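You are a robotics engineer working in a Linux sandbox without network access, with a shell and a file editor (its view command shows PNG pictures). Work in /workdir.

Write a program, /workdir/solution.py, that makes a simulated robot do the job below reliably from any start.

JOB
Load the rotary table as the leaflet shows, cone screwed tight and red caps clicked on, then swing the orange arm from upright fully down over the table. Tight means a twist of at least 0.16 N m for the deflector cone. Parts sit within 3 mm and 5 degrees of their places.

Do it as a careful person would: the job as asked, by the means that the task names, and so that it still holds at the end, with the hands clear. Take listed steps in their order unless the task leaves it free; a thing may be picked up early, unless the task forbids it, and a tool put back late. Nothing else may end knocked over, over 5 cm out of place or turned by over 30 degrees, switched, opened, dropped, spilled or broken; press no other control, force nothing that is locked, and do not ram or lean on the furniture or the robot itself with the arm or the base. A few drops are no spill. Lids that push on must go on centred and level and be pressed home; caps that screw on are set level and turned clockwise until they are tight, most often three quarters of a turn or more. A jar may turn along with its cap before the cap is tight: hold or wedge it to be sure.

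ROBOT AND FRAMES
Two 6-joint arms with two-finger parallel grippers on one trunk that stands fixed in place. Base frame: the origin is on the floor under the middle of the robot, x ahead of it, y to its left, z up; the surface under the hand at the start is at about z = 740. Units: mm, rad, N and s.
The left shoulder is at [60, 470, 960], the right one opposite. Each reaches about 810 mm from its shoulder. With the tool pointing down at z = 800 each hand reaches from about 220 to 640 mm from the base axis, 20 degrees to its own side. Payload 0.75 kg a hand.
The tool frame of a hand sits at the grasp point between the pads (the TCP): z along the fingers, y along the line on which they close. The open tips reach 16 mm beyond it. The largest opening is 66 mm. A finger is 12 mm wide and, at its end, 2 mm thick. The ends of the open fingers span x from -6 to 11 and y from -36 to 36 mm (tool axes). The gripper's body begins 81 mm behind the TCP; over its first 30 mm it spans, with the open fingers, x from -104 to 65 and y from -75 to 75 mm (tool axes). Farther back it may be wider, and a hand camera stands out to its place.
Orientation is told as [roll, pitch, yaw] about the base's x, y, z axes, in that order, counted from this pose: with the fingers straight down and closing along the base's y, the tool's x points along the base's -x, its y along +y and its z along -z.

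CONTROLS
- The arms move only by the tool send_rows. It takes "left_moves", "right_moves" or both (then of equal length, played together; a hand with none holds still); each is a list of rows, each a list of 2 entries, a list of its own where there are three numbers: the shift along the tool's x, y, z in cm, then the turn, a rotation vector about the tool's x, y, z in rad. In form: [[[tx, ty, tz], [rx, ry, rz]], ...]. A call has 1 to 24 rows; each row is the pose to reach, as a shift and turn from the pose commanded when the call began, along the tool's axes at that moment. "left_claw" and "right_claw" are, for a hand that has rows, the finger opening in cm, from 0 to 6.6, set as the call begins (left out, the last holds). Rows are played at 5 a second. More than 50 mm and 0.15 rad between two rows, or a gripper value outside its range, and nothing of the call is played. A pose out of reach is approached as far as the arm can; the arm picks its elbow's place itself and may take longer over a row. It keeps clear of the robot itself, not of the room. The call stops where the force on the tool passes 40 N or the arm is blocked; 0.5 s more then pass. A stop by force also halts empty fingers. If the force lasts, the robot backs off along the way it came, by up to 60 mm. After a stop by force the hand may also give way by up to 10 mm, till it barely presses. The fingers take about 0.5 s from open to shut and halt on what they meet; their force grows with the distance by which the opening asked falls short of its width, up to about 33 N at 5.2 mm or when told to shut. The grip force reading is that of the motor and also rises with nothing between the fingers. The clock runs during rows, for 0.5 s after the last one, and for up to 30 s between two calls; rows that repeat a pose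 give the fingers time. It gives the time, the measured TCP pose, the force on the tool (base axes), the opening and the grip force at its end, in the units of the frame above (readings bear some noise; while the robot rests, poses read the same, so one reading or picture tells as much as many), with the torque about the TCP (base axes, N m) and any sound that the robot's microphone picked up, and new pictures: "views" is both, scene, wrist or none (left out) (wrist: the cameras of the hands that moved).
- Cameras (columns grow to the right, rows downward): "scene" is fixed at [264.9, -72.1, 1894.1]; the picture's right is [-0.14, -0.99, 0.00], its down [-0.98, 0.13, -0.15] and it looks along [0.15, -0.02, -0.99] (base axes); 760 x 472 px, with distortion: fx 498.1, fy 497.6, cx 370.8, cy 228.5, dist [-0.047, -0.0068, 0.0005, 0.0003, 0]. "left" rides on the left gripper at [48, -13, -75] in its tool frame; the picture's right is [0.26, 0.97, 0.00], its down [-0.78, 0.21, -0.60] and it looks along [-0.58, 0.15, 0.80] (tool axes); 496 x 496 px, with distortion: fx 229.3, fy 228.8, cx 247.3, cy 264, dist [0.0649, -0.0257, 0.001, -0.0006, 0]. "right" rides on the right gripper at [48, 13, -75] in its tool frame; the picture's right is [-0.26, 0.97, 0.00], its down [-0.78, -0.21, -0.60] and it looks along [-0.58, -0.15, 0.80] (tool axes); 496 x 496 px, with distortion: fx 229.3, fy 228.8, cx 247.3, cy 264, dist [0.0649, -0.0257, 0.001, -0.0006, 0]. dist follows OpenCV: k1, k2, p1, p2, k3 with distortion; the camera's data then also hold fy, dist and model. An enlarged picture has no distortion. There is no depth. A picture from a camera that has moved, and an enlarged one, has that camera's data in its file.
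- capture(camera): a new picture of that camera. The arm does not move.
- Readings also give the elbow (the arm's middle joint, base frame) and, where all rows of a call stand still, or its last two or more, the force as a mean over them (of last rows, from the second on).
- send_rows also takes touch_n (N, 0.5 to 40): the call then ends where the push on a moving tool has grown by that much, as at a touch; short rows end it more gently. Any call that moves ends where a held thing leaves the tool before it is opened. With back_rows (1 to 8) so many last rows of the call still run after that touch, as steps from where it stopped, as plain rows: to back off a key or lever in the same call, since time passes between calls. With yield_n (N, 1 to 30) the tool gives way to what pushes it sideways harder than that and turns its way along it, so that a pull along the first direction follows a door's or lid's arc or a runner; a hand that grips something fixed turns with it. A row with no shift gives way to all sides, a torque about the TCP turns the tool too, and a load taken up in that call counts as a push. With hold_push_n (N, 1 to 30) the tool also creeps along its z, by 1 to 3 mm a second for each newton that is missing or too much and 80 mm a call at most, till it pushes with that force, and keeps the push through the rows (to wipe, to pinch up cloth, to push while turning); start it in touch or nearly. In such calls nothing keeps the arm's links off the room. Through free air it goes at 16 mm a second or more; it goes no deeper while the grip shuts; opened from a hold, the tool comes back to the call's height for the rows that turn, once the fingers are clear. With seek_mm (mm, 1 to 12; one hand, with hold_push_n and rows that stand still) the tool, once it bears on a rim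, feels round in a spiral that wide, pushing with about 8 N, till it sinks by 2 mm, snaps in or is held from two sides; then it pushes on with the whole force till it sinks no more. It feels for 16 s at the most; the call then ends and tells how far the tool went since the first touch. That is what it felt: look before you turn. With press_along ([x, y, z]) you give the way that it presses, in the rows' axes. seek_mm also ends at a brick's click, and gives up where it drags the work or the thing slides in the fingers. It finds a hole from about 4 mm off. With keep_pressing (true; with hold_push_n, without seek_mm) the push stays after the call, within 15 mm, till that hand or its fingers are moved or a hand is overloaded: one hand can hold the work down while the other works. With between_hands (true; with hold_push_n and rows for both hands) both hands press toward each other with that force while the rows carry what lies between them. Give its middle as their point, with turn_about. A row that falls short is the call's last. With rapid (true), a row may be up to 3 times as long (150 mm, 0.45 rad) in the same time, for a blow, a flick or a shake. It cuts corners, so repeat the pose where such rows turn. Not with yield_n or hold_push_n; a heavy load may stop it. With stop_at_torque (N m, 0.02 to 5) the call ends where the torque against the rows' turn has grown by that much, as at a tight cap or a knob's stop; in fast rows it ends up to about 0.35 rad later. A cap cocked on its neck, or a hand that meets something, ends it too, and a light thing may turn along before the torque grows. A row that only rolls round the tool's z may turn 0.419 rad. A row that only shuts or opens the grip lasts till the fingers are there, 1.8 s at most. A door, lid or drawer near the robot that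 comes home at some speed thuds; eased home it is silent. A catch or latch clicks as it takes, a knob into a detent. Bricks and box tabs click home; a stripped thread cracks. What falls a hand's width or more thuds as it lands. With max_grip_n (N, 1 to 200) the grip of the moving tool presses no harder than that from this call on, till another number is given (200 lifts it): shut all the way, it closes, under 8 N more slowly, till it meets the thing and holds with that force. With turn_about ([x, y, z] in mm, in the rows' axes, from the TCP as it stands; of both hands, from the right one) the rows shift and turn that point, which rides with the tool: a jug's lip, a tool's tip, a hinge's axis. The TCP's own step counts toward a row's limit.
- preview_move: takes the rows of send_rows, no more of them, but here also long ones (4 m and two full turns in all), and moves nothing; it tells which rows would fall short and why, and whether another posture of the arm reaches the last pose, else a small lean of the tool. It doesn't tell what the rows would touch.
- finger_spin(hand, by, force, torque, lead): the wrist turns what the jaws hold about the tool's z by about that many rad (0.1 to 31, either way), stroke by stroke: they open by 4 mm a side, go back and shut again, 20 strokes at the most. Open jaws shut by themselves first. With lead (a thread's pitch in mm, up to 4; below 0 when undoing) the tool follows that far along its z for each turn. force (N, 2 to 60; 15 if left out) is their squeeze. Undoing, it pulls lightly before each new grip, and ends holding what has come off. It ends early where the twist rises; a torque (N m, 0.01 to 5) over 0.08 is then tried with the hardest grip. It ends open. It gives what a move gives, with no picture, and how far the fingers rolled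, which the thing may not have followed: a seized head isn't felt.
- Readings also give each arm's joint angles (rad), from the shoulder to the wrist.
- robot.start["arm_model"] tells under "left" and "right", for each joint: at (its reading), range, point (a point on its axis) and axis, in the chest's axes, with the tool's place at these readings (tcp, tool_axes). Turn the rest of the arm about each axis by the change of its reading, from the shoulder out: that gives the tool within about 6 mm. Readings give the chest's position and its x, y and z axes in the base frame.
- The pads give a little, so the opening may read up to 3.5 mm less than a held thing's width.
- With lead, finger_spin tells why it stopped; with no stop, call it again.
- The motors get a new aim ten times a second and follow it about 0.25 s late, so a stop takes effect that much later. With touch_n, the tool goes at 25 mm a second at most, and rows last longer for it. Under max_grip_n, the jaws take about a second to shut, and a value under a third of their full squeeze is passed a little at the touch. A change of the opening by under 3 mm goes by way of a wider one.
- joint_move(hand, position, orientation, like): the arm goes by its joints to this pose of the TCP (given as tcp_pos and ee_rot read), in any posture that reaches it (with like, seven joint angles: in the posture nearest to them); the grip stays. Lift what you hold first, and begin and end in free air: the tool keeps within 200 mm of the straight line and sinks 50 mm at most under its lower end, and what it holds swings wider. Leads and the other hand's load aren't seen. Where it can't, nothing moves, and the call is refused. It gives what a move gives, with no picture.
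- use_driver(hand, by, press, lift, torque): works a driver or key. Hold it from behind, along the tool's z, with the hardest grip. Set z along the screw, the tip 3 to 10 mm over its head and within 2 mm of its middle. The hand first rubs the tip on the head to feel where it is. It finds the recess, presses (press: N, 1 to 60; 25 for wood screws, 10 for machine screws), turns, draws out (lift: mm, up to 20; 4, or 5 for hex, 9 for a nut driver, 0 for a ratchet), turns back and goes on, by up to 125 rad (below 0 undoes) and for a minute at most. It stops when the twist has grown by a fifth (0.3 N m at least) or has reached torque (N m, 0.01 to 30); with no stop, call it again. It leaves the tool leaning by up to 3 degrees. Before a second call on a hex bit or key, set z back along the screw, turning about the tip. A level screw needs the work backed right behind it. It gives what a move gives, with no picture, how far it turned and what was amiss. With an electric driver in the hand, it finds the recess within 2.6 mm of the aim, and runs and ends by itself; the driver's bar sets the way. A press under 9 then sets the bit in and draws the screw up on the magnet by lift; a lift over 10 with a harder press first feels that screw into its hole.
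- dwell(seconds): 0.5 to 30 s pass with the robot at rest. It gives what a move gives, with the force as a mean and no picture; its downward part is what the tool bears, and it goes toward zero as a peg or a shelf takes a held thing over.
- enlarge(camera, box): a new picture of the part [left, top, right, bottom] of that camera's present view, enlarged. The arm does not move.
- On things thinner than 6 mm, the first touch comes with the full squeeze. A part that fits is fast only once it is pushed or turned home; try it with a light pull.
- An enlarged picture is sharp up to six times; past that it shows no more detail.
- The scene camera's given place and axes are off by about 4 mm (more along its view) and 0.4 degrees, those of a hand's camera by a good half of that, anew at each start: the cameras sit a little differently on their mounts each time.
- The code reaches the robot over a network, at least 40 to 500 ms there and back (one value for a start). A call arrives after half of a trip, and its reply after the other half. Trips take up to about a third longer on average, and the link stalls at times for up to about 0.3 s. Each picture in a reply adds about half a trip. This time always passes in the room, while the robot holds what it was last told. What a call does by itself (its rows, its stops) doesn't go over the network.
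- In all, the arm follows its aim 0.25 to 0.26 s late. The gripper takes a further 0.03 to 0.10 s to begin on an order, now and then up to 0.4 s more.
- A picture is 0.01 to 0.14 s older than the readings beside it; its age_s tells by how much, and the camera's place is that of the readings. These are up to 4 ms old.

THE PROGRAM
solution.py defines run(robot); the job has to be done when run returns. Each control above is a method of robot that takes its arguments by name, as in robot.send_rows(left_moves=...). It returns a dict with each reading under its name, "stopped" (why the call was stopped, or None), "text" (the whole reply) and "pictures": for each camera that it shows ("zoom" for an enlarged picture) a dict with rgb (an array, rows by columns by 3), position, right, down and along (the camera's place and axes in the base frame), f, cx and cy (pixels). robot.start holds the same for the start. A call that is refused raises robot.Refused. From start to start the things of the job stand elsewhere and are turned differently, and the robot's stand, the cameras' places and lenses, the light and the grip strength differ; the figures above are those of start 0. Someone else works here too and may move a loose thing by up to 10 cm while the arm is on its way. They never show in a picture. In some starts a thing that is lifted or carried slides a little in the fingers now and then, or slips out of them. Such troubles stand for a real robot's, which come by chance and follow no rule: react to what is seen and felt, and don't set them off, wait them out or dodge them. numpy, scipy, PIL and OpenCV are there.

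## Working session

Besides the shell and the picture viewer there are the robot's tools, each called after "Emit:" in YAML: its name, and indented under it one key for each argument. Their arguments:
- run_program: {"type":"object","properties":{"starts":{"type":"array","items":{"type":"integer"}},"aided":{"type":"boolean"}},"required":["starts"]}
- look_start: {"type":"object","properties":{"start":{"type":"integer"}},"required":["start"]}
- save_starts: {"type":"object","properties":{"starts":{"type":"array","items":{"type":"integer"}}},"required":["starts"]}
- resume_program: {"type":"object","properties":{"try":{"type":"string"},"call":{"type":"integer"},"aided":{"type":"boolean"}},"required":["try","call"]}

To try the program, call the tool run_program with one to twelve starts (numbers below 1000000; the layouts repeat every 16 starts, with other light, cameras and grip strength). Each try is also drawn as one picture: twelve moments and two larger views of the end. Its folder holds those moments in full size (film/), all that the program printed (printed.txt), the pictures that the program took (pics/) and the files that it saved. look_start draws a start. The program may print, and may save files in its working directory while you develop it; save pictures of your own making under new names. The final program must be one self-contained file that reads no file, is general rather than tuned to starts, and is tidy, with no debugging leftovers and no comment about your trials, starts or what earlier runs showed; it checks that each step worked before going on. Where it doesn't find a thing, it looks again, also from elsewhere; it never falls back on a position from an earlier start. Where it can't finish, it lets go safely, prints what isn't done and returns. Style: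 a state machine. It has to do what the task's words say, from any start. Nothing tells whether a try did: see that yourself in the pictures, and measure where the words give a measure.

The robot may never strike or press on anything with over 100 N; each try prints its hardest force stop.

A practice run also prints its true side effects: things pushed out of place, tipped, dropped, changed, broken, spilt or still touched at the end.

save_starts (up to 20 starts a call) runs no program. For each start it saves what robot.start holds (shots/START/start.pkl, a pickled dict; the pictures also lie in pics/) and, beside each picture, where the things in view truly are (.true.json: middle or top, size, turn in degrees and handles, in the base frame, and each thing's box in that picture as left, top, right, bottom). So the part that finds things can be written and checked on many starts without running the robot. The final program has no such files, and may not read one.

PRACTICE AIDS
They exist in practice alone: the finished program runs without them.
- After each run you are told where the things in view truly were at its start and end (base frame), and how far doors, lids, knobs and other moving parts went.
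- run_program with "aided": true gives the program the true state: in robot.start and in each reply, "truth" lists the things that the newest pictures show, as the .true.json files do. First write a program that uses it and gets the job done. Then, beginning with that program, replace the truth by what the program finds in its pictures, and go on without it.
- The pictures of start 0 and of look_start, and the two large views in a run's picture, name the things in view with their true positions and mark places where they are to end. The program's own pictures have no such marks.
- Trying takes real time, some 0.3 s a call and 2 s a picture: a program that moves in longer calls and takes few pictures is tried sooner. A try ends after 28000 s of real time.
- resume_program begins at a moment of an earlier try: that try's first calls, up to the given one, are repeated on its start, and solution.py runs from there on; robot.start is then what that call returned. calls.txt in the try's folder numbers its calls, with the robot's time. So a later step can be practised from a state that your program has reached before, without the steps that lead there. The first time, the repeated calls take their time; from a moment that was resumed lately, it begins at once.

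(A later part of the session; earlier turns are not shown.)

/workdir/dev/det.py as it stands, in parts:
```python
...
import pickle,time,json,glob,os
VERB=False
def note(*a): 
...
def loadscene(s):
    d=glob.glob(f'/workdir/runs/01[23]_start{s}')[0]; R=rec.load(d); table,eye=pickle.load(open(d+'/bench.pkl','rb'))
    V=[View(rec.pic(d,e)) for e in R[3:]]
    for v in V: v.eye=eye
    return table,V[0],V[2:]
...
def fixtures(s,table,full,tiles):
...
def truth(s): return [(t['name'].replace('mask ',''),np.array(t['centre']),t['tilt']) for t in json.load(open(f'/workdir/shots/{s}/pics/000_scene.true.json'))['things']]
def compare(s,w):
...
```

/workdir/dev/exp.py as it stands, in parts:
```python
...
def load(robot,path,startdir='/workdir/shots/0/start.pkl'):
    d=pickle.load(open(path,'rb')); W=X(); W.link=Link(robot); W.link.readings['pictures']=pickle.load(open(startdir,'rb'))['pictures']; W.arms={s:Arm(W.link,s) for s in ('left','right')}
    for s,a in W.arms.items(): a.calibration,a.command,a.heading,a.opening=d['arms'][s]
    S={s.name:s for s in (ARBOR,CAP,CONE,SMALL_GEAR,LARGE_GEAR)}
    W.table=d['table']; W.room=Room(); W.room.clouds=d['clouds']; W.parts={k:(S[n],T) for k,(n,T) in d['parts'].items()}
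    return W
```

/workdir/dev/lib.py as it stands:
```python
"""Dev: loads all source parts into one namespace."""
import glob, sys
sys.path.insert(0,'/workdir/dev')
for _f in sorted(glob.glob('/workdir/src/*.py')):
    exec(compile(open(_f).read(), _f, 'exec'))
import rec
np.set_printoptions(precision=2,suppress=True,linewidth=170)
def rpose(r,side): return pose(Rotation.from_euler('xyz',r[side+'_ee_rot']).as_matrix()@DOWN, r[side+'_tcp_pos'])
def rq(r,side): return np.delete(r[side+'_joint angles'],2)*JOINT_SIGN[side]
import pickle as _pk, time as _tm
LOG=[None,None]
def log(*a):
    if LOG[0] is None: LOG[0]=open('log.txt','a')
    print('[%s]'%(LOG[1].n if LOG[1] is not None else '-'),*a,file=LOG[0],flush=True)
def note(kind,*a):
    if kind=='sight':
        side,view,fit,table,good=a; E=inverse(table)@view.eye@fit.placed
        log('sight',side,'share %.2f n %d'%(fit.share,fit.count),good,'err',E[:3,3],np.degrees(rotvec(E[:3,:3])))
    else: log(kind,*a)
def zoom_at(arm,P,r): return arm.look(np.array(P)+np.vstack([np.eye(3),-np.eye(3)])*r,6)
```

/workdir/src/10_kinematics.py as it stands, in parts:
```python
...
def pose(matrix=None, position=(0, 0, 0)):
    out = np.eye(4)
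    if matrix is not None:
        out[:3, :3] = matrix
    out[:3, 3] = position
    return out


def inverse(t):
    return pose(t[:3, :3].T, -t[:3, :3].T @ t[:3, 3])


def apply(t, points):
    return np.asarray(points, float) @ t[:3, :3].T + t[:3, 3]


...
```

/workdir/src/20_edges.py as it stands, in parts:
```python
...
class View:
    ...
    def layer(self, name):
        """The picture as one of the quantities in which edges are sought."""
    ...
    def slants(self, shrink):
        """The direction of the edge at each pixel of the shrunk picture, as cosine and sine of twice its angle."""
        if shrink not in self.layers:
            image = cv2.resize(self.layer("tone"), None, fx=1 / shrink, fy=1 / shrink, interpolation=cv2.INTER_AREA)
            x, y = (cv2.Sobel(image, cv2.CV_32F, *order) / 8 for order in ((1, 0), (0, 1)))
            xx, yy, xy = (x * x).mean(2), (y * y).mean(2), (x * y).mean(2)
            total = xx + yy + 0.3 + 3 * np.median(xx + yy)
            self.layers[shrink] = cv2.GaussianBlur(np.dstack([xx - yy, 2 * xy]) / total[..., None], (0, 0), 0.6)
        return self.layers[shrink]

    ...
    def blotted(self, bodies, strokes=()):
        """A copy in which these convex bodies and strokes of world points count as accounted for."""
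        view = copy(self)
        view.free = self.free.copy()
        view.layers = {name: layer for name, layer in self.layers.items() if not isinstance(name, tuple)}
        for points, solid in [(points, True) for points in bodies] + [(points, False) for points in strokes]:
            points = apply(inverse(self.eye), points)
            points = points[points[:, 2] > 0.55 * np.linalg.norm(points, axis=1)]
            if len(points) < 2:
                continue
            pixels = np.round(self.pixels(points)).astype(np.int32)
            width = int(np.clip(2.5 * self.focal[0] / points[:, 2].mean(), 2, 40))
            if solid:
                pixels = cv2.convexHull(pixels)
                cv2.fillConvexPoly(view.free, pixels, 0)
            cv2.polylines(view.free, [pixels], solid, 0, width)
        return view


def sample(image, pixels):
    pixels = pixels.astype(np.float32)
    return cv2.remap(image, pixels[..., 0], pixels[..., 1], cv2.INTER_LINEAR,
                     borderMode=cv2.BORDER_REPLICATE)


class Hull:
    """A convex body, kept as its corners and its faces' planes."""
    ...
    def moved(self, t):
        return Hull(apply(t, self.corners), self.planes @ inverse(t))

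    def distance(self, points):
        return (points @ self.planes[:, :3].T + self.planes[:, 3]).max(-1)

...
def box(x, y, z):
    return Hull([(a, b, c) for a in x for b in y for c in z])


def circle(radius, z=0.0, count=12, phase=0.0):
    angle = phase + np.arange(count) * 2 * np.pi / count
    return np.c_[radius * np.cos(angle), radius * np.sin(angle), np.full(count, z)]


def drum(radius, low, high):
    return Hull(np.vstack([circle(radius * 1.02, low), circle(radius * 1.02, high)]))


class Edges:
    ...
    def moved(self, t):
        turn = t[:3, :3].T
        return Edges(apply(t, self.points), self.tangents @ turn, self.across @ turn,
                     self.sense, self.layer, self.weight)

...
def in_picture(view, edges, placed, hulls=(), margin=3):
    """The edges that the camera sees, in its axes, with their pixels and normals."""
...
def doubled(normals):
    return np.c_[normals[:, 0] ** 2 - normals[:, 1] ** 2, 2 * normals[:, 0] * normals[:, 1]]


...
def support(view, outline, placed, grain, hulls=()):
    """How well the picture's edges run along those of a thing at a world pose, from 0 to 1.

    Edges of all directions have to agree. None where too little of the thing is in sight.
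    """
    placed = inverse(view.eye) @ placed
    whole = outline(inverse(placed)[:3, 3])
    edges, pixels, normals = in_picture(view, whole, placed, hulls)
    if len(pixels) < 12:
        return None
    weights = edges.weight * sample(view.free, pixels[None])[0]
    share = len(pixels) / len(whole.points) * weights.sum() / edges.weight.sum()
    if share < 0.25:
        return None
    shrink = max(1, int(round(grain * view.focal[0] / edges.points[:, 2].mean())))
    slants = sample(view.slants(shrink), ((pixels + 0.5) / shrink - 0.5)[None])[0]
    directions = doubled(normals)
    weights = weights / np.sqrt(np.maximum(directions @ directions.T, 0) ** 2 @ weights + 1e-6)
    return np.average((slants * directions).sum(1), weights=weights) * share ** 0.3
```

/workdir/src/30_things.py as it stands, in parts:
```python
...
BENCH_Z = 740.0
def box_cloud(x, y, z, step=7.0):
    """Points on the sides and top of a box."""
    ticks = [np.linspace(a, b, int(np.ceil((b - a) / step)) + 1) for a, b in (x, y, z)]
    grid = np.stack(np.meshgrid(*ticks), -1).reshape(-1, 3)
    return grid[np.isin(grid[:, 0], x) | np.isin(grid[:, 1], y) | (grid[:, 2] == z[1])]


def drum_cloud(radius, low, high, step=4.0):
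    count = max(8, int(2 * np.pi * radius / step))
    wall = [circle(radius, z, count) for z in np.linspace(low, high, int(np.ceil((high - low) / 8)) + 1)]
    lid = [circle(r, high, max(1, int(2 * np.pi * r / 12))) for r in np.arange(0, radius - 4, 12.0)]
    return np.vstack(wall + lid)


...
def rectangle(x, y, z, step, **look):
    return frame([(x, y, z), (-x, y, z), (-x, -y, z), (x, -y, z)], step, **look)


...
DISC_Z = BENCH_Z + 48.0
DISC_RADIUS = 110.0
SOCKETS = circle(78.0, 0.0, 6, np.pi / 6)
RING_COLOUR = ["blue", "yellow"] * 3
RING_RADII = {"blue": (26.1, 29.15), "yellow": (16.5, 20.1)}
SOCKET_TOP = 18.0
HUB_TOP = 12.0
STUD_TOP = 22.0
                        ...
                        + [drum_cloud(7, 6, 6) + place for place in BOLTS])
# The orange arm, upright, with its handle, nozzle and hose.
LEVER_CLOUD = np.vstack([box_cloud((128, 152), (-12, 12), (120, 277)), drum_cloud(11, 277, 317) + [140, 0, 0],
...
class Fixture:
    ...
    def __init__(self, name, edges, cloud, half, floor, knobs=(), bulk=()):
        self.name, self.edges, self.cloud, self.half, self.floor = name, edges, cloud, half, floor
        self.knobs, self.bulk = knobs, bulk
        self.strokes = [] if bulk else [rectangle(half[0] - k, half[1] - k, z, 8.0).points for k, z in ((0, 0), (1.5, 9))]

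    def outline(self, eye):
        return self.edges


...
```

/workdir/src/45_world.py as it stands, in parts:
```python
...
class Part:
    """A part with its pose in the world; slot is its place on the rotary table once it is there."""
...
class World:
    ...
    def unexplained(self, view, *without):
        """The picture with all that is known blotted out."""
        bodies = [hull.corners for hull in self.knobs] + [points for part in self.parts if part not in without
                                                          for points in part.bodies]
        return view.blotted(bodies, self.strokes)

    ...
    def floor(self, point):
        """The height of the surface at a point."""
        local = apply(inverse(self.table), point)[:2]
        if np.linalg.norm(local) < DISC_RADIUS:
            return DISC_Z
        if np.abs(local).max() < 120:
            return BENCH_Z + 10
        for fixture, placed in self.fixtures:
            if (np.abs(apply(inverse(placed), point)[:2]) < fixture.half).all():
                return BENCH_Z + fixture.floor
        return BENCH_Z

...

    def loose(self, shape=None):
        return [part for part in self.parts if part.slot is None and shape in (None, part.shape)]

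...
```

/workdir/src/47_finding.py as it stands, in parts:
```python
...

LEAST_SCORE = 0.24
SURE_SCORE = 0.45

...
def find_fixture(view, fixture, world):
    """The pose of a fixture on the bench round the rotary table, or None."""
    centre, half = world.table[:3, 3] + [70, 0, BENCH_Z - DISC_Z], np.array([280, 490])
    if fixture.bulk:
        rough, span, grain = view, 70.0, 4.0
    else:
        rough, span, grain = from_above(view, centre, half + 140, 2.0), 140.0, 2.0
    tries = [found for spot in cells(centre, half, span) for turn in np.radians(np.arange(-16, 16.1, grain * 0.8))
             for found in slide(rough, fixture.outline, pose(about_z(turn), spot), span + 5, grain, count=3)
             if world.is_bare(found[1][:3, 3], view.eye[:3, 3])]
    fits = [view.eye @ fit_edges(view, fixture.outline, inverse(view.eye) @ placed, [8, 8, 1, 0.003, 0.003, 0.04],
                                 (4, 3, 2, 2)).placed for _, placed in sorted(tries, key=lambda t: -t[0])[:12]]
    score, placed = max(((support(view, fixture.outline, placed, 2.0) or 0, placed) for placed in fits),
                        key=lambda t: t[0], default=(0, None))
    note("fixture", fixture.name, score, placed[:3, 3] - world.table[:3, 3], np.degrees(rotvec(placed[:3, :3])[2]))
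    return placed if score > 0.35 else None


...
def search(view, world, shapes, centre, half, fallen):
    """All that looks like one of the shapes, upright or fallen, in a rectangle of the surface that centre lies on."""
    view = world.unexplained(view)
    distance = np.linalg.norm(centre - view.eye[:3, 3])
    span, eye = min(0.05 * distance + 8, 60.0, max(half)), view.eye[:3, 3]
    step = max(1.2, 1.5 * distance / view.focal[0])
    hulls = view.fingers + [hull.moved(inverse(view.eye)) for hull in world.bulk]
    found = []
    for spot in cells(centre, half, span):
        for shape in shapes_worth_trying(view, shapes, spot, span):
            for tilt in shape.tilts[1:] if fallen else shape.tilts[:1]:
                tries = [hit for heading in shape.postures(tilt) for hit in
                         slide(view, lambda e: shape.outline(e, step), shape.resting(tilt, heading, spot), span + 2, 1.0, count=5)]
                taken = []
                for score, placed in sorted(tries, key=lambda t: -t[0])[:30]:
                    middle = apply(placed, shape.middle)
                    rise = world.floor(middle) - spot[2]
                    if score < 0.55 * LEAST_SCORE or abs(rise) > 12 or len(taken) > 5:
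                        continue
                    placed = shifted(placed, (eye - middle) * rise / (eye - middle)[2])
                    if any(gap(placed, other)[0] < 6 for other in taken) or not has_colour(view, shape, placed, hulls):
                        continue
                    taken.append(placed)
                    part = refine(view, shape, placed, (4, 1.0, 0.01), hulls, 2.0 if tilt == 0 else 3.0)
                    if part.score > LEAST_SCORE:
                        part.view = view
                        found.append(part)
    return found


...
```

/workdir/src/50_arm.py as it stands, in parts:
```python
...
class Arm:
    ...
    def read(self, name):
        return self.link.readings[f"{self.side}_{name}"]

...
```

View /workdir/view/a.png

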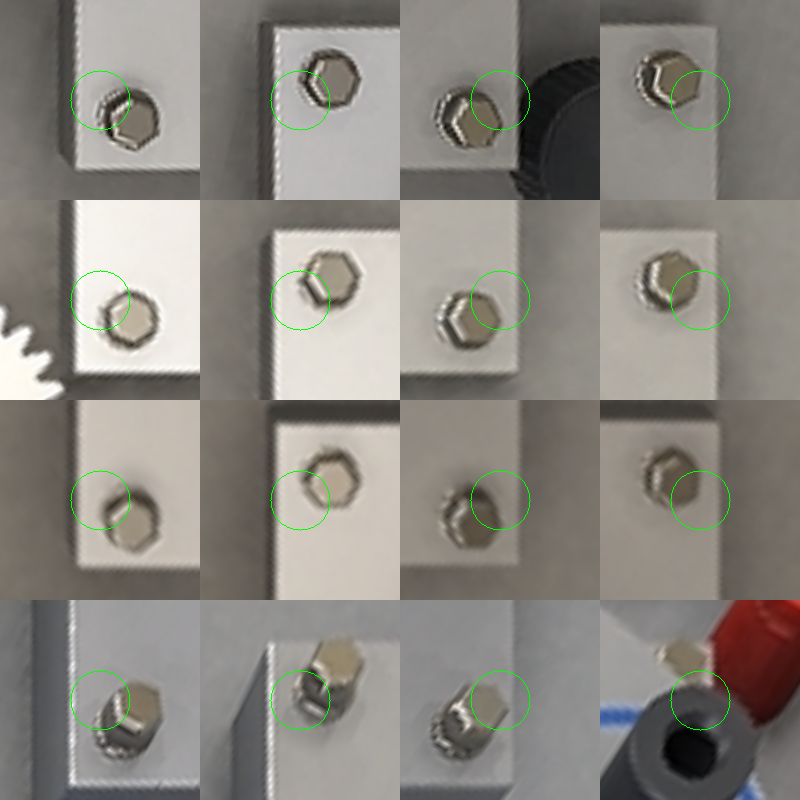

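```bash
cd /workdir; python3 - <<'E'
p='src/30_things.py'; s=open(p).read()
a=s.index('BOLTS ='); b=s.index('# The orange arm, upright')
s=s[:a]+'''PLATE, PLATE_TOP = (114.5, 124.5), -36.0
BOLTS = np.array([(x, y, PLATE_TOP) for x in (-104, 104) for y in (-114, 114)])
TABLE_KNOBS = ([drum(12.0, 0.0, SOCKET_TOP).moved(pose(None, place)) for place in SOCKETS] + [drum(14.0, 0.0, HUB_TOP)]
               + [drum(6.5, 0.0, 7.0).moved(pose(None, place)) for place in BOLTS])
TABLE_BULK = [Hull(np.vstack([circle(DISC_RADIUS, z, 32) for z in (-20, -1.5)])), box((121, 162), (-23, 23), (-40, 138)),
              box((128, 152), (-12, 12), (138, 317))]
TABLE_STROKES = ([rectangle(*PLATE, z, 4.0).points for z in (-48, PLATE_TOP)]
                 + [rectangle(27, 40, z, 4.0).points + [141, 0, 0] for z in (-48, PLATE_TOP)]
                 + [circle(DISC_RADIUS, 0, 150)]
                 + [circle(radius, 0, 60) + place for place, colour in zip(SOCKETS, RING_COLOUR) for radius in RING_RADII[colour]])
TABLE_CLOUD = np.vstack([rectangle(PLATE[0] - k, PLATE[1] - k, PLATE_TOP, 3.0 + k / 2).points for k in (0, 6)]
                        + [drum_cloud(DISC_RADIUS, -22, 0, 5.0), box_cloud((114, 168), (-40, 40), (PLATE_TOP, PLATE_TOP), 4.0),
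                           box_cloud((121, 162), (-23, 23), (PLATE_TOP, 140)), box_cloud((132, 148), (-30, 30), (112, 128)),
                           drum_cloud(14, 6, HUB_TOP), drum_cloud(4, 16, STUD_TOP)]
                        + [drum_cloud(12, 10, SOCKET_TOP) + place for place in SOCKETS]
                        + [drum_cloud(6.5, 7, 7) + place for place in BOLTS])
'''+s[b:]
s=s.replace("z, 8.0).points for k, z in","z, 4.0).points for k, z in")
open(p,'w').write(s)
p='src/45_world.py'; s=open(p).read()
s=s.replace('''        if np.abs(local).max() < 120:
            return BENCH_Z + 10''','''        if (np.abs(local) < PLATE).all():
            return DISC_Z + PLATE_TOP''')
open(p,'w').write(s)
p='src/20_edges.py'; s=open(p).read()
s=s.replace("total = xx + yy + 0.3 + 3 * np.median(xx + yy)","total = xx + yy + 0.3 + 3 * np.median(xx + yy) + 0.12 * cv2.dilate(xx + yy, np.ones((3, 3)))")
s=s.replace("cv2.polylines(view.free, [pixels], solid, 0, width)","cv2.polylines(view.free, [pixels], len(pixels) > 2, 0, width)")
open(p,'w').write(s)
E
export OMP_NUM_THREADS=1 OPENBLAS_NUM_THREADS=1; (timeout 570 python3 dev/det.py 0 1 2 3 4 5 6 7 > /tmp/a.txt 2>&1 & timeout 570 python3 dev/det.py 8 9 10 11 12 13 14 15 > /tmp/b.txt 2>&1; wait); cat /tmp/a.txt /tmp/b.txt
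```

```text
start 0 t 22 off [0.81 2.05 0.04] missing [] low [('arbor', 0.35), ('arbor', 0.47), ('large gear', 0.58)] rest [('arbor', 0.25), ('arbor', 0.25)]
start 1 t 31 off [-0.69  3.32  0.04] missing [] low [('arbor', 0.39), ('arbor', 0.39), ('arbor', 0.4)] rest [('arbor', 0.33), ('arbor', 0.33), ('arbor', 0.3)]
start 2 t 25 off [-0.46 -8.05  0.01] missing [] low [('arbor', 0.37), ('arbor', 0.41), ('arbor', 0.46)] rest [('arbor', 0.31), ('arbor', 0.31), ('arbor', 0.29)]
start 3 t 28 off [-2.24 -1.98  0.05] missing [] low [('arbor', 0.36), ('arbor', 0.47), ('arbor', 0.47)] rest [('small gear', 0.32), ('arbor', 0.3), ('arbor', 0.29)]
start 4 t 49 off [ 1.11 -0.62  0.09] missing [] low [('arbor', 0.41), ('arbor', 0.42), ('cone', 0.44)] rest [('cone', 0.29), ('cone', 0.27), ('cone', 0.26)]
start 5 t 34 off [-0.09  0.5   0.27] missing [] low [('arbor', 0.45), ('large gear', 0.47), ('arbor', 0.48)] rest [('small gear', 0.49), ('small gear', 0.49), ('small gear', 0.49)]
     MISS large gear [  98.58 -295.18  -40.  ] 0
     MISS small gear [193.58 -15.18 -40.  ] 0
     FALSE small gear [-193.84 -181.81  -32.01] 94 0.50
     FALSE large gear [-194.57 -204.21  -22.  ] 94 0.47
start 6 t 33 off [-3.98  3.69 -0.  ] missing [] low [('arbor', 0.45), ('cap', 0.47), ('large gear', 0.52)] rest [('arbor', 0.35), ('small gear', 0.32), ('arbor', 0.31)]
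start 7 t 10 off [ 4.07 -6.75  0.03] missing [] low [('arbor', 0.49), ('arbor', 0.49), ('arbor', 0.5)] rest [('cone', 0.31), ('cone', 0.29), ('cone', 0.25)]
start 8 t 30 off [-8.28  3.99 -0.02] missing [] low [('arbor', 0.37), ('arbor', 0.42), ('large gear', 0.48)] rest [('arbor', 0.24)]
start 9 t 8 off [-4.35 -0.94  0.06] missing [] low [('arbor', 0.48), ('arbor', 0.52), ('arbor', 0.57)] rest [('arbor', 0.34), ('arbor', 0.34), ('arbor', 0.34)]
start 10 t 31 off [6.65 4.69 0.01] missing [] low [('arbor', 0.43), ('arbor', 0.46), ('arbor', 0.53)] rest []
start 11 t 22 off [ 5.57 -1.63  0.05] missing [] low [('arbor', 0.43), ('arbor', 0.51), ('arbor', 0.53)] rest [('arbor', 0.27), ('arbor', 0.27), ('arbor', 0.26)]
start 12 t 31 off [5.81 5.04 0.  ] missing [] low [('arbor', 0.4), ('arbor', 0.42), ('arbor', 0.49)] rest []
start 13 t 31 off [-9.87 -0.45  0.03] missing [] low [('arbor', 0.4), ('arbor', 0.43), ('arbor', 0.49)] rest [('arbor', 0.27), ('arbor', 0.27), ('arbor', 0.27)]
start 14 t 46 off [-1.38  1.12  0.  ] missing [] low [('arbor', 0.41), ('arbor', 0.43), ('arbor', 0.47)] rest [('small gear', 0.47), ('small gear', 0.47), ('small gear', 0.46)]
     FALSE small gear [-194.34 -188.46  -31.99] 81 0.47
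start 15 t 45 off [ 0.98 -1.41  0.04] missing [] low [('large gear', 0.43), ('arbor', 0.43), ('arbor', 0.43)] rest [('arbor', 0.42), ('arbor', 0.4), ('arbor', 0.39)]
     MISS arbor [ 37.   356.53 -34.  ] 100
     FALSE arbor [-51.3  313.36 -11.5 ] 0 0.43
```

```bash
cd /workdir; python3 - <<'E'
p='src/20_edges.py'; s=open(p).read()
s=s.replace('''    directions = doubled(normals)
    weights = weights / np.sqrt(np.maximum(directions @ directions.T, 0) ** 2 @ weights + 1e-6)
''','''    directions = doubled(normals)
    _, cell = np.unique(np.round(pixels / (2 * shrink)) @ [1, 4096], return_inverse=True)
    weights = weights / np.maximum(np.bincount(cell, weights)[cell], 1.5)
    weights = weights / np.sqrt(np.maximum(directions @ directions.T, 0) ** 2 @ weights + 1e-6)
''')
open(p,'w').write(s)
p='src/47_finding.py'; s=open(p).read()
s=s.replace("if part.score > LEAST_SCORE:","if part.score > LEAST_SCORE and world.has_room_for(part):").replace("SURE_SCORE = 0.45","SURE_SCORE = 0.38").replace("LEAST_SCORE = 0.24","LEAST_SCORE = 0.22")
open(p,'w').write(s)
p='src/45_world.py'; s=open(p).read()
s=s.replace('''    def loose(self''','''    def has_room_for(self, part):
        """Whether a part could be there: clear of all sockets, or standing in one."""
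        return all(knob.distance(part.cloud).min() > -1.5 or np.linalg.norm((knob.corners.mean(0) - part.middle)[:2]) < 3
                   for knob in self.knobs)

    def loose(self''')
open(p,'w').write(s)
E
export OMP_NUM_THREADS=1 OPENBLAS_NUM_THREADS=1; (timeout 570 python3 dev/det.py 0 1 2 3 4 5 6 7 > /tmp/a.txt 2>&1 & timeout 570 python3 dev/det.py 8 9 10 11 12 13 14 15 > /tmp/b.txt 2>&1; wait); cat /tmp/a.txt /tmp/b.txt
```

```text
start 0 t 26 off [0.81 2.05 0.04] missing [] low [('arbor', 0.35), ('arbor', 0.47), ('large gear', 0.58)] rest [('arbor', 0.23)]
start 1 t 12 off [-0.69  3.32  0.04] missing [] low [('arbor', 0.39), ('arbor', 0.4), ('arbor', 0.4)] rest [('arbor', 0.33), ('arbor', 0.3), ('arbor', 0.27)]
start 2 t 33 off [-0.46 -8.05  0.01] missing [] low [('arbor', 0.37), ('arbor', 0.41), ('arbor', 0.48)] rest [('arbor', 0.28), ('arbor', 0.28), ('cone', 0.26)]
start 3 t 35 off [-2.24 -1.98  0.05] missing [] low [('arbor', 0.37), ('arbor', 0.47), ('arbor', 0.47)] rest [('small gear', 0.28), ('arbor', 0.27), ('arbor', 0.27)]
start 4 t 28 off [ 1.02 -0.62  0.09] missing [] low [('arbor', 0.42), ('arbor', 0.42), ('cone', 0.44)] rest [('cap', 0.27), ('cap', 0.25), ('arbor', 0.24)]
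start 5 t 21 off [-0.46  0.49  0.06] missing [] low [('small gear', 0.4), ('large gear', 0.43), ('arbor', 0.45)] rest [('small gear', 0.39), ('small gear', 0.39), ('small gear', 0.39)]
     MISS small gear [193.58 -15.18 -40.  ] 0
     FALSE small gear [-193.88 -222.15  -31.99] 94 0.40
start 6 t 12 off [-3.98  3.68 -0.  ] missing [] low [('cap', 0.46), ('arbor', 0.46), ('large gear', 0.5)] rest [('arbor', 0.29), ('small gear', 0.28), ('arbor', 0.25)]
start 7 t 11 off [ 4.07 -6.75  0.03] missing [] low [('arbor', 0.49), ('arbor', 0.5), ('arbor', 0.5)] rest [('cone', 0.3), ('cone', 0.28), ('cone', 0.25)]
start 8 t 39 off [-8.28  3.99 -0.02] missing [] low [('arbor', 0.39), ('arbor', 0.44), ('arbor', 0.48)] rest [('arbor', 0.24)]
start 9 t 10 off [-4.35 -0.94  0.06] missing [] low [('arbor', 0.5), ('arbor', 0.53), ('arbor', 0.57)] rest [('arbor', 0.37), ('arbor', 0.37), ('small gear', 0.29)]
start 10 t 35 off [6.65 4.69 0.01] missing [] low [('arbor', 0.44), ('arbor', 0.46), ('large gear', 0.53)] rest [('arbor', 0.24)]
start 11 t 9 off [ 5.57 -1.63  0.05] missing [] low [('arbor', 0.44), ('arbor', 0.51), ('arbor', 0.52)] rest [('arbor', 0.27), ('arbor', 0.27), ('cone', 0.26)]
start 12 t 11 off [5.81 5.04 0.  ] missing [] low [('arbor', 0.42), ('arbor', 0.43), ('arbor', 0.49)] rest []
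start 13 t 11 off [-9.87 -0.45  0.03] missing [] low [('arbor', 0.42), ('arbor', 0.44), ('arbor', 0.49)] rest [('arbor', 0.25), ('cap', 0.25), ('arbor', 0.23)]
start 14 t 23 off [-1.38  1.12  0.  ] missing [] low [('small gear', 0.39), ('arbor', 0.41), ('arbor', 0.43)] rest [('small gear', 0.39), ('small gear', 0.39), ('small gear', 0.39)]
     FALSE small gear [-193.96   96.17  -31.99] 81 0.39
start 15 t 10 off [ 0.98 -1.41  0.04] missing [] low [('large gear', 0.41), ('arbor', 0.41), ('arbor', 0.43)] rest [('arbor', 0.4), ('arbor', 0.39), ('arbor', 0.37)]
     MISS arbor [ 37.   356.53 -34.  ] 100
     FALSE arbor [-51.36 262.7  -11.46] 0 0.41
```

```bash
cd /workdir; cat > dev/t13.py <<'E'
from det import *
import lib
lib.LEAST_SCORE=0.17
S={s.name:s for s in NEEDED}
for s in map(int,sys.argv[1:]):
    table,full,tiles=loadscene(s); w=fixtures(s,table,full,tiles); old=[Part(S[n],T,sc) for n,T,sc in pickle.load(open(f'dev/cache/parts{s}.pkl','rb'))]
    w.parts=old; off,_=compare(s,w); w.parts=[]; tr=truth(s); out=[]
    for k,(v,(x,y)) in enumerate(zip(tiles,product((-130,50,230),(-360,0,360)))):
        for fallen in (False,True):
            for p in search(v,w,list(NEEDED),apply(table,[x,y,-48]),(90,180),fallen):
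                out.append((k,p))
    good=[(n,c+off,t) for n,c,t in tr]+[(p.shape.name,p.middle,0) for p in old if p.shape in (CAP,CONE)]
    if s==14: good.append(('small gear',None,0)); good.pop()
    res=[]
    for k,p in out:
        m=[i for i,(n,c,t) in enumerate(good) if n==p.shape.name and np.linalg.norm(c-p.middle)<3.5 and abs(np.degrees(p.tilt)-t)<20]
        near=min(np.linalg.norm(c-p.middle) for n,c,t in good)
        if m or near>32: res.append((k,p.shape.name,p.placed,m[0] if m else -1))
    pickle.dump(res,open(f'dev/cache/cand{s}.pkl','wb')); print(s,len(res),len({r[3] for r in res})-1,flush=True)
E
export OMP_NUM_THREADS=1 OPENBLAS_NUM_THREADS=1; (timeout 570 python3 dev/t13.py 0 1 2 3 4 5 6 7 > /tmp/a.txt 2>&1 & timeout 570 python3 dev/t13.py 8 9 10 11 12 13 14 15 > /tmp/b.txt 2>&1; wait); cat /tmp/a.txt /tmp/b.txt
```

```text
0 271 19
1 255 19
2 337 19
3 213 19
4 176 19
5 310 19
8 304 19
9 308 19
10 234 19
11 282 19
12 321 19
13 302 19
```

```bash
cd /workdir; ls dev/cache; export OMP_NUM_THREADS=1 OPENBLAS_NUM_THREADS=1; (timeout 570 python3 dev/t13.py 6 7 > /tmp/a.txt 2>&1 & timeout 570 python3 dev/t13.py 14 15 > /tmp/b.txt 2>&1; wait); cat /tmp/a.txt /tmp/b.txt
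```

```text
cand0.pkl
cand1.pkl
cand10.pkl
cand11.pkl
cand12.pkl
cand13.pkl
cand2.pkl
cand3.pkl
cand4.pkl
cand5.pkl
cand8.pkl
cand9.pkl
fix0.pkl
fix1.pkl
fix10.pkl
fix11.pkl
fix12.pkl
fix13.pkl
fix14.pkl
fix15.pkl
fix2.pkl
fix3.pkl
fix4.pkl
fix5.pkl
fix6.pkl
fix7.pkl
fix8.pkl
fix9.pkl
parts0.pkl
parts1.pkl
parts10.pkl
parts11.pkl
parts12.pkl
parts13.pkl
parts14.pkl
parts15.pkl
parts2.pkl
parts3.pkl
parts4.pkl
parts5.pkl
parts6.pkl
parts7.pkl
parts8.pkl
parts9.pkl
6 320 19
7 291 16
14 271 18
15 328 19
```

```bash
cd /workdir; cat > dev/t14.py <<'E'
from det import *
S={s.name:s for s in NEEDED}
def field(v,shrink,hp,dil):
    image = cv2.resize(v.layer("tone"), None, fx=1 / shrink, fy=1 / shrink, interpolation=cv2.INTER_AREA)
    x, y = (cv2.Sobel(image, cv2.CV_32F, *order) / 8 for order in ((1, 0), (0, 1)))
    xx, yy, xy = (x * x).mean(2), (y * y).mean(2), (x * y).mean(2); m=xx+yy
    keep=1
    if hp:
        bx,by=(cv2.GaussianBlur(g,(0,0),hp) for g in (x,y)); keep=np.clip(3*(1-(x*bx+y*by).mean(2)/(m+1e-6)),0,1)
    total = m + 0.3 + 3 * np.median(m) + dil * cv2.dilate(m, np.ones((3, 3)))
    return cv2.GaussianBlur(np.dstack([xx - yy, 2 * xy]) * (keep/total)[..., None], (0, 0), 0.6)
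VAR=[(0,.12),(1.5,.12),(2.5,.12),(1.5,0),(2.5,0),(1.5,.04)]
rows=[]
for s in range(16):
    table,full,tiles=loadscene(s); w=fixtures(s,table,full,tiles); U=[w.unexplained(v) for v in tiles]; F={}
    for k,n,T,m in pickle.load(open(f'dev/cache/cand{s}.pkl','rb')):
        v=U[k]; hulls=[h.moved(inverse(v.eye)) for h in w.bulk]; placed=inverse(v.eye)@T
        whole=S[n].outline(inverse(placed)[:3,3]); e,px,nn=in_picture(v,whole,placed,hulls)
        if len(px)<12: continue
        wt=e.weight*sample(v.free,px[None])[0]; share=len(px)/len(whole.points)*wt.sum()/e.weight.sum(); D=doubled(nn)
        _, cell = np.unique(np.round(px / 2) @ [1, 4096], return_inverse=True); wt=wt/np.maximum(np.bincount(cell,wt)[cell],1.5)
        wt=wt/np.sqrt(np.maximum(D@D.T,0)**2@wt+1e-6); out=[]
        a=np.arange(8)*np.pi/4; C=np.c_[np.cos(a),np.sin(a)]
        G1=np.maximum(D@C.T,0); G2=((px-np.average(px,0,wt))@C.T>0)*1.
        for var in VAR:
            if (k,var) not in F: F[k,var]=field(v,1,*var)
            ag=(sample(F[k,var],px[None])[0]*D).sum(1)
            mean=np.average(ag,weights=wt); g1=((wt*ag)@G1/(wt@G1+1e-6)).min(); g2=((wt*ag)@G2/(wt@G2+1e-6)).min()
            out.append((mean,g1,g2))
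        rows.append((s,n,m,abs(T[2,2])<.9,share,np.array(out),apply(T,S[n].middle)-table[:3,3]))
pickle.dump(rows,open('dev/cache/rows.pkl','wb'))
E
cat > dev/t15.py <<'E'
import pickle,numpy as np
np.set_printoptions(precision=2,suppress=True,linewidth=170)
rows=pickle.load(open('dev/cache/rows.pkl','rb'))
for vi in range(6):
  for wts in ((1,0,0),(0,1,0),(0,0,1),(0,.5,.5),(.34,.33,.33)):
    for e in (.3,):
        sc=[r[5][vi]@wts*r[4]**e for r in rows]; T={}
        for r,x in zip(rows,sc):
            if r[2]>=0: T[r[0],r[2]]=max(T.get((r[0],r[2]),0),x)
        t=np.sort(list(T.values())); F={}
        for r,x in zip(rows,sc):
            if r[2]<0: F[r[0]]=max(F.get(r[0],0),x)
        f=np.sort(list(F.values()))[::-1]
        print(vi,wts,'true',t[[0,1,2,4,8,16]],'false',f[[0,1,2,4,8]],'ratio %.2f %.2f'%(t[2]/f[0],t[8]/f[2]))
E
export OMP_NUM_THREADS=1 OPENBLAS_NUM_THREADS=1; time python3 dev/t14.py; python3 dev/t15.py
```

```text
0 (1, 0, 0) true [0.35 0.35 0.37 0.39 0.41 0.42] false [0.44 0.43 0.42 0.41 0.4 ] ratio 0.83 0.97
0 (0, 1, 0) true [0.13 0.17 0.18 0.29 0.31 0.34] false [0.34 0.34 0.33 0.26 0.2 ] ratio 0.52 0.95
0 (0, 0, 1) true [0.25 0.26 0.27 0.28 0.33 0.35] false [0.32 0.29 0.28 0.27 0.22] ratio 0.83 1.15
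0 (0, 0.5, 0.5) true [0.19 0.22 0.24 0.29 0.31 0.35] false [0.32 0.31 0.3  0.27 0.18] ratio 0.75 1.04
0 (0.34, 0.33, 0.33) true [0.25 0.26 0.3  0.32 0.35 0.38] false [0.35 0.33 0.31 0.27 0.21] ratio 0.86 1.13
1 (1, 0, 0) true [0.26 0.29 0.33 0.36 0.38 0.4 ] false [0.38 0.38 0.38 0.36 0.35] ratio 0.85 1.01
1 (0, 1, 0) true [0.1  0.19 0.2  0.25 0.29 0.32] false [0.26 0.25 0.25 0.23 0.17] ratio 0.75 1.15
1 (0, 0, 1) true [0.2  0.24 0.24 0.26 0.3  0.33] false [0.27 0.26 0.23 0.22 0.18] ratio 0.88 1.30
1 (0, 0.5, 0.5) true [0.15 0.21 0.25 0.27 0.29 0.33] false [0.26 0.25 0.24 0.22 0.14] ratio 0.96 1.19
1 (0.34, 0.33, 0.33) true [0.2  0.23 0.29 0.3  0.31 0.36] false [0.27 0.26 0.26 0.24 0.18] ratio 1.07 1.22
2 (1, 0, 0) true [0.31 0.34 0.34 0.37 0.4  0.41] false [0.42 0.41 0.41 0.41 0.39] ratio 0.83 0.98
2 (0, 1, 0) true [0.11 0.18 0.19 0.28 0.3  0.34] false [0.3  0.26 0.26 0.23 0.19] ratio 0.66 1.14
2 (0, 0, 1) true [0.23 0.26 0.26 0.27 0.32 0.34] false [0.29 0.28 0.26 0.25 0.2 ] ratio 0.89 1.19
2 (0, 0.5, 0.5) true [0.17 0.23 0.24 0.27 0.3  0.35] false [0.27 0.27 0.26 0.23 0.15] ratio 0.89 1.13
2 (0.34, 0.33, 0.33) true [0.23 0.26 0.3  0.31 0.33 0.37] false [0.3  0.3  0.27 0.25 0.2 ] ratio 1.00 1.22
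3 (1, 0, 0) true [0.31 0.34 0.4  0.42 0.45 0.47] false [0.51 0.47 0.46 0.46 0.44] ratio 0.78 0.97
3 (0, 1, 0) true [0.13 0.22 0.23 0.31 0.34 0.38] false [0.35 0.34 0.32 0.31 0.21] ratio 0.65 1.09
3 (0, 0, 1) true [0.23 0.27 0.3  0.32 0.35 0.39] false [0.34 0.33 0.29 0.27 0.22] ratio 0.87 1.19
3 (0, 0.5, 0.5) true [0.18 0.25 0.29 0.33 0.35 0.39] false [0.34 0.33 0.31 0.29 0.18] ratio 0.86 1.15
3 (0.34, 0.33, 0.33) true [0.23 0.27 0.35 0.35 0.38 0.43] false [0.36 0.35 0.32 0.3  0.21] ratio 0.98 1.19
4 (1, 0, 0) true [0.37 0.41 0.42 0.45 0.48 0.5 ] false [0.5  0.5  0.49 0.49 0.48] ratio 0.84 0.98
4 (0, 1, 0) true [0.14 0.2  0.24 0.34 0.36 0.42] false [0.4  0.37 0.34 0.32 0.24] ratio 0.61 1.07
4 (0, 0, 1) true [0.28 0.31 0.32 0.34 0.37 0.41] false [0.36 0.35 0.34 0.32 0.25] ratio 0.88 1.10
4 (0, 0.5, 0.5) true [0.21 0.28 0.29 0.34 0.37 0.42] false [0.37 0.37 0.33 0.32 0.2 ] ratio 0.77 1.10
4 (0.34, 0.33, 0.33) true [0.28 0.31 0.35 0.37 0.41 0.45] false [0.4  0.37 0.36 0.34 0.24] ratio 0.89 1.13
5 (1, 0, 0) true [0.29 0.32 0.37 0.4  0.42 0.44] false [0.45 0.43 0.42 0.42 0.4 ] ratio 0.81 1.01
5 (0, 1, 0) true [0.12 0.21 0.21 0.29 0.32 0.36] false [0.31 0.3  0.28 0.27 0.19] ratio 0.70 1.13
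5 (0, 0, 1) true [0.22 0.26 0.27 0.3  0.33 0.37] false [0.3  0.3  0.26 0.25 0.21] ratio 0.90 1.28
5 (0, 0.5, 0.5) true [0.17 0.24 0.28 0.31 0.33 0.37] false [0.3  0.29 0.27 0.26 0.16] ratio 0.92 1.21
5 (0.34, 0.33, 0.33) true [0.22 0.25 0.33 0.33 0.35 0.4 ] false [0.32 0.31 0.29 0.28 0.2 ] ratio 1.03 1.24
real	1m0.703s
user	1m0.041s
sys	0m0.548s
```

```bash
cd /workdir; python3 - <<'E'
p='src/20_edges.py'; s=open(p).read()
a=s.index("            xx, yy, xy ="); b=s.index("        return self.layers[shrink]")
s=s[:a]+'''            xx, yy, xy = (x * x).mean(2), (y * y).mean(2), (x * y).mean(2)
            shading = sum(g * cv2.GaussianBlur(g, (0, 0), 1.5) for g in (x, y)).mean(2)
            sharp = np.clip(3 - 3 * shading / (xx + yy + 1e-6), 0, 1)
            total = xx + yy + 0.3 + 3 * np.median(xx + yy) + 0.12 * cv2.dilate(xx + yy, np.ones((3, 3)))
            self.layers[shrink] = cv2.GaussianBlur(np.dstack([xx - yy, 2 * xy]) * (sharp / total)[..., None], (0, 0), 0.6)
'''+s[b:]
s=s.replace('''    return np.average((slants * directions).sum(1), weights=weights) * share ** 0.3
''','''    agreement, compass = (slants * directions).sum(1) * weights, circle(1, 0, 8)[:, :2].T
    groups = (np.ones((len(pixels), 1)), np.maximum(directions @ compass, 0),
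              1.0 * ((pixels - np.average(pixels, 0, weights)) @ compass > 0))
    return np.mean([(agreement @ group / (weights @ group + 1e-6)).min() for group in groups]) * share ** 0.3
''').replace("Edges of all directions have to agree.","Edges of all directions and on all sides have to agree.")
open(p,'w').write(s)
p='src/47_finding.py'; s=open(p).read()
s=s.replace("SURE_SCORE = 0.38","SURE_SCORE = 0.29").replace("LEAST_SCORE = 0.22","LEAST_SCORE = 0.17").replace("score < 0.55 * LEAST_SCORE","score < 0.7 * LEAST_SCORE")
s=s.replace("return placed if score > 0.35 else None","return placed if score > LEAST_SCORE else None")
open(p,'w').write(s)
E
rm dev/cache/fix*; sed -i 's/^VERB=False/VERB=bool(os.environ.get("V"))/' dev/det.py
export OMP_NUM_THREADS=1 OPENBLAS_NUM_THREADS=1; (V=1 timeout 570 python3 dev/det.py 0 1 2 3 4 5 6 7 > /tmp/a.txt 2>&1 & V=1 timeout 570 python3 dev/det.py 8 9 10 11 12 13 14 15 > /tmp/b.txt 2>&1; wait); cat /tmp/a.txt /tmp/b.txt | grep -v fixture;  cat /tmp/a.txt /tmp/b.txt | grep fixture | sed 's/ tray//' | awk '{printf "%s %.2f %s %s %s| ", $2,$3,$4,$5,$6; if (NR%4==0) print ""}'
```

```text
start 0 t 19 off [0.81 2.05 0.04] missing [] low [('arbor', 0.21), ('arbor', 0.4), ('cone', 0.49)] rest []
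start 1 t 9 off [-0.69  3.32  0.05] missing [] low [('arbor', 0.3), ('arbor', 0.31), ('arbor', 0.34)] rest []
start 2 t 6 off [-0.46 -8.05  0.01] missing [] low [('arbor', 0.3), ('arbor', 0.33), ('arbor', 0.38)] rest [('arbor', 0.19), ('cap', 0.17)]
start 3 t 24 off [-2.1  -1.86  0.05] missing [] low [('arbor', 0.26), ('arbor', 0.36), ('arbor', 0.4)] rest [('small gear', 0.26), ('large gear', 0.18)]
start 4 t 29 off [ 1.11 -0.62  0.09] missing [] low [('arbor', 0.33), ('cone', 0.36), ('arbor', 0.37)] rest [('cap', 0.18)]
start 5 t 15 off [-0.87  0.41  0.04] missing [] low [('small gear', 0.29), ('arbor', 0.37), ('large gear', 0.4)] rest []
start 6 t 7 off [-3.98  3.68 -0.  ] missing [] low [('cap', 0.29), ('arbor', 0.42), ('arbor', 0.43)] rest [('small gear', 0.26), ('large gear', 0.2), ('arbor', 0.2)]
start 7 t 7 off [ 4.07 -6.76  0.03] missing [] low [('arbor', 0.4), ('arbor', 0.41), ('arbor', 0.42)] rest []
start 8 t 26 off [-8.28  3.99 -0.02] missing [] low [('arbor', 0.31), ('arbor', 0.36), ('arbor', 0.41)] rest []
start 9 t 8 off [-4.35 -0.94  0.06] missing [] low [('arbor', 0.42), ('arbor', 0.44), ('arbor', 0.47)] rest [('arbor', 0.26), ('small gear', 0.25), ('arbor', 0.25)]
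start 10 t 24 off [6.65 4.69 0.01] missing [] low [('arbor', 0.36), ('arbor', 0.37), ('cone', 0.42)] rest [('cap', 0.23)]
start 11 t 8 off [ 5.56 -1.63  0.05] missing [] low [('arbor', 0.34), ('arbor', 0.39), ('arbor', 0.4)] rest [('cap', 0.18)]
start 12 t 10 off [5.81 5.04 0.01] missing [] low [('arbor', 0.32), ('arbor', 0.37), ('arbor', 0.4)] rest []
start 13 t 9 off [-9.87 -0.45  0.03] missing [] low [('arbor', 0.35), ('arbor', 0.38), ('arbor', 0.39)] rest [('cap', 0.17)]
start 14 t 17 off [-1.38  1.12  0.  ] missing ['small gear'] low [('arbor', 0.36), ('arbor', 0.37), ('arbor', 0.41)] rest []
start 15 t 23 off [ 0.98 -1.41  0.03] missing [] low [('arbor', 0.3), ('arbor', 0.36), ('arbor', 0.37)] rest [('arbor', 0.25), ('small gear', 0.25), ('arbor', 0.24)]
leaflet 0.54 [250.85 199.15 -48.25]| blue 0.51 [ -35.67 -283.01| rack 0.63 [-75.43 250.15 -48.39]| steel 0.38 [ 88.26 285.74| 
leaflet 0.61 [276.96 280.58 -46.8| blue 0.54 [ -35.15 -292.27| rack 0.56 [-74.58 250.4 -48.28]| steel 0.45 [ 70.93 265.98| 
leaflet 0.48 [287.77 253.03 -47.99]| blue 0.57 [ -31.78 -291.88| rack 0.57 [-75.49 250.2 -48.22]| steel 0.44 [ 66.05 268.17| 
leaflet 0.61 [268.54 224.54 -47.91]| blue 0.55 [ -38.2 -290.6| rack 0.58 [-74.03 250.65 -48.35]| steel 0.35 [103.81 252.07 -47.99]| 
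leaflet 0.46 [253.58 229.91 -47.69]| blue 0.33 [ -57.36 -278.24| rack 0.35 [-60.55 249.88 -48.05]| steel 0.35 [ 86.56 272.71| 
leaflet 0.50 [284.74 204.16 -48.37]| blue 0.52 [ -85.92 -283.68| rack 0.60 [-72.89 250.72 -48.26]| steel 0.44 [ 80.75 276.86| 
leaflet 0.46 [244.46 324.88 -48.85]| blue 0.55 [ -87.92 -285.72| rack 0.65 [-74.39 250.49 -48.48]| steel 0.40 [ 79.54 276.99| 
leaflet 0.60 [283.79 250.75 -48.11]| blue 0.51 [ -29.09 -284.37| rack 0.60 [-76.25 249.48 -48.38]| steel 0.35 [ 76.96 263.62| 
leaflet 0.47 [221.5 261.07 -48.8| blue 0.53 [ -36.58 -287.97| rack 0.54 [-61.3 263.74 -48.41]| steel 0.34 [ 83.83 265.46| 
leaflet 0.51 [299.57 193.56 -48.27]| blue 0.54 [ -31.03 -291.01| rack 0.61 [-76.12 250.22 -48.37]| steel 0.32 [ 81.35 272.28| 
leaflet 0.40 [265.03 223.65 -47.95]| blue 0.51 [ -34.99 -285.78| rack 0.61 [-80.53 254.6 -48.37]| steel 0.39 [ 81.34 265.48| 
leaflet 0.55 [265.31 199.5 -47.68]| blue 0.53 [ -33.52 -291.13| rack 0.60 [-73.72 250.56 -48.41]| steel 0.43 [ 79.66 271.68| 
leaflet 0.52 [235.59 275.56 -47.87]| blue 0.58 [ -38.71 -284.5| rack 0.60 [-72.39 250.69 -48.35]| steel 0.38 [ 81.25 272.26| 
leaflet 0.50 [290.43 212.97 -47.69]| blue 0.55 [ -39.44 -291.66| rack 0.56 [-74.91 251.23 -48.38]| steel 0.37 [ 78.33 272.42| 
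leaflet 0.51 [272.14 304.87 -48.02]| blue 0.52 [ -14.1 -342.52| rack 0.59 [-74.54 250.5 -48.34]| steel 0.43 [ 82.97 269.57| 
leaflet 0.41 [290.96 167.79 -47.48]| blue 0.58 [ -34.07 -291.89| rack 0.55 [-74.88 249.53 -48.67]| steel 0.31 [ 78.84 276.96| 
```

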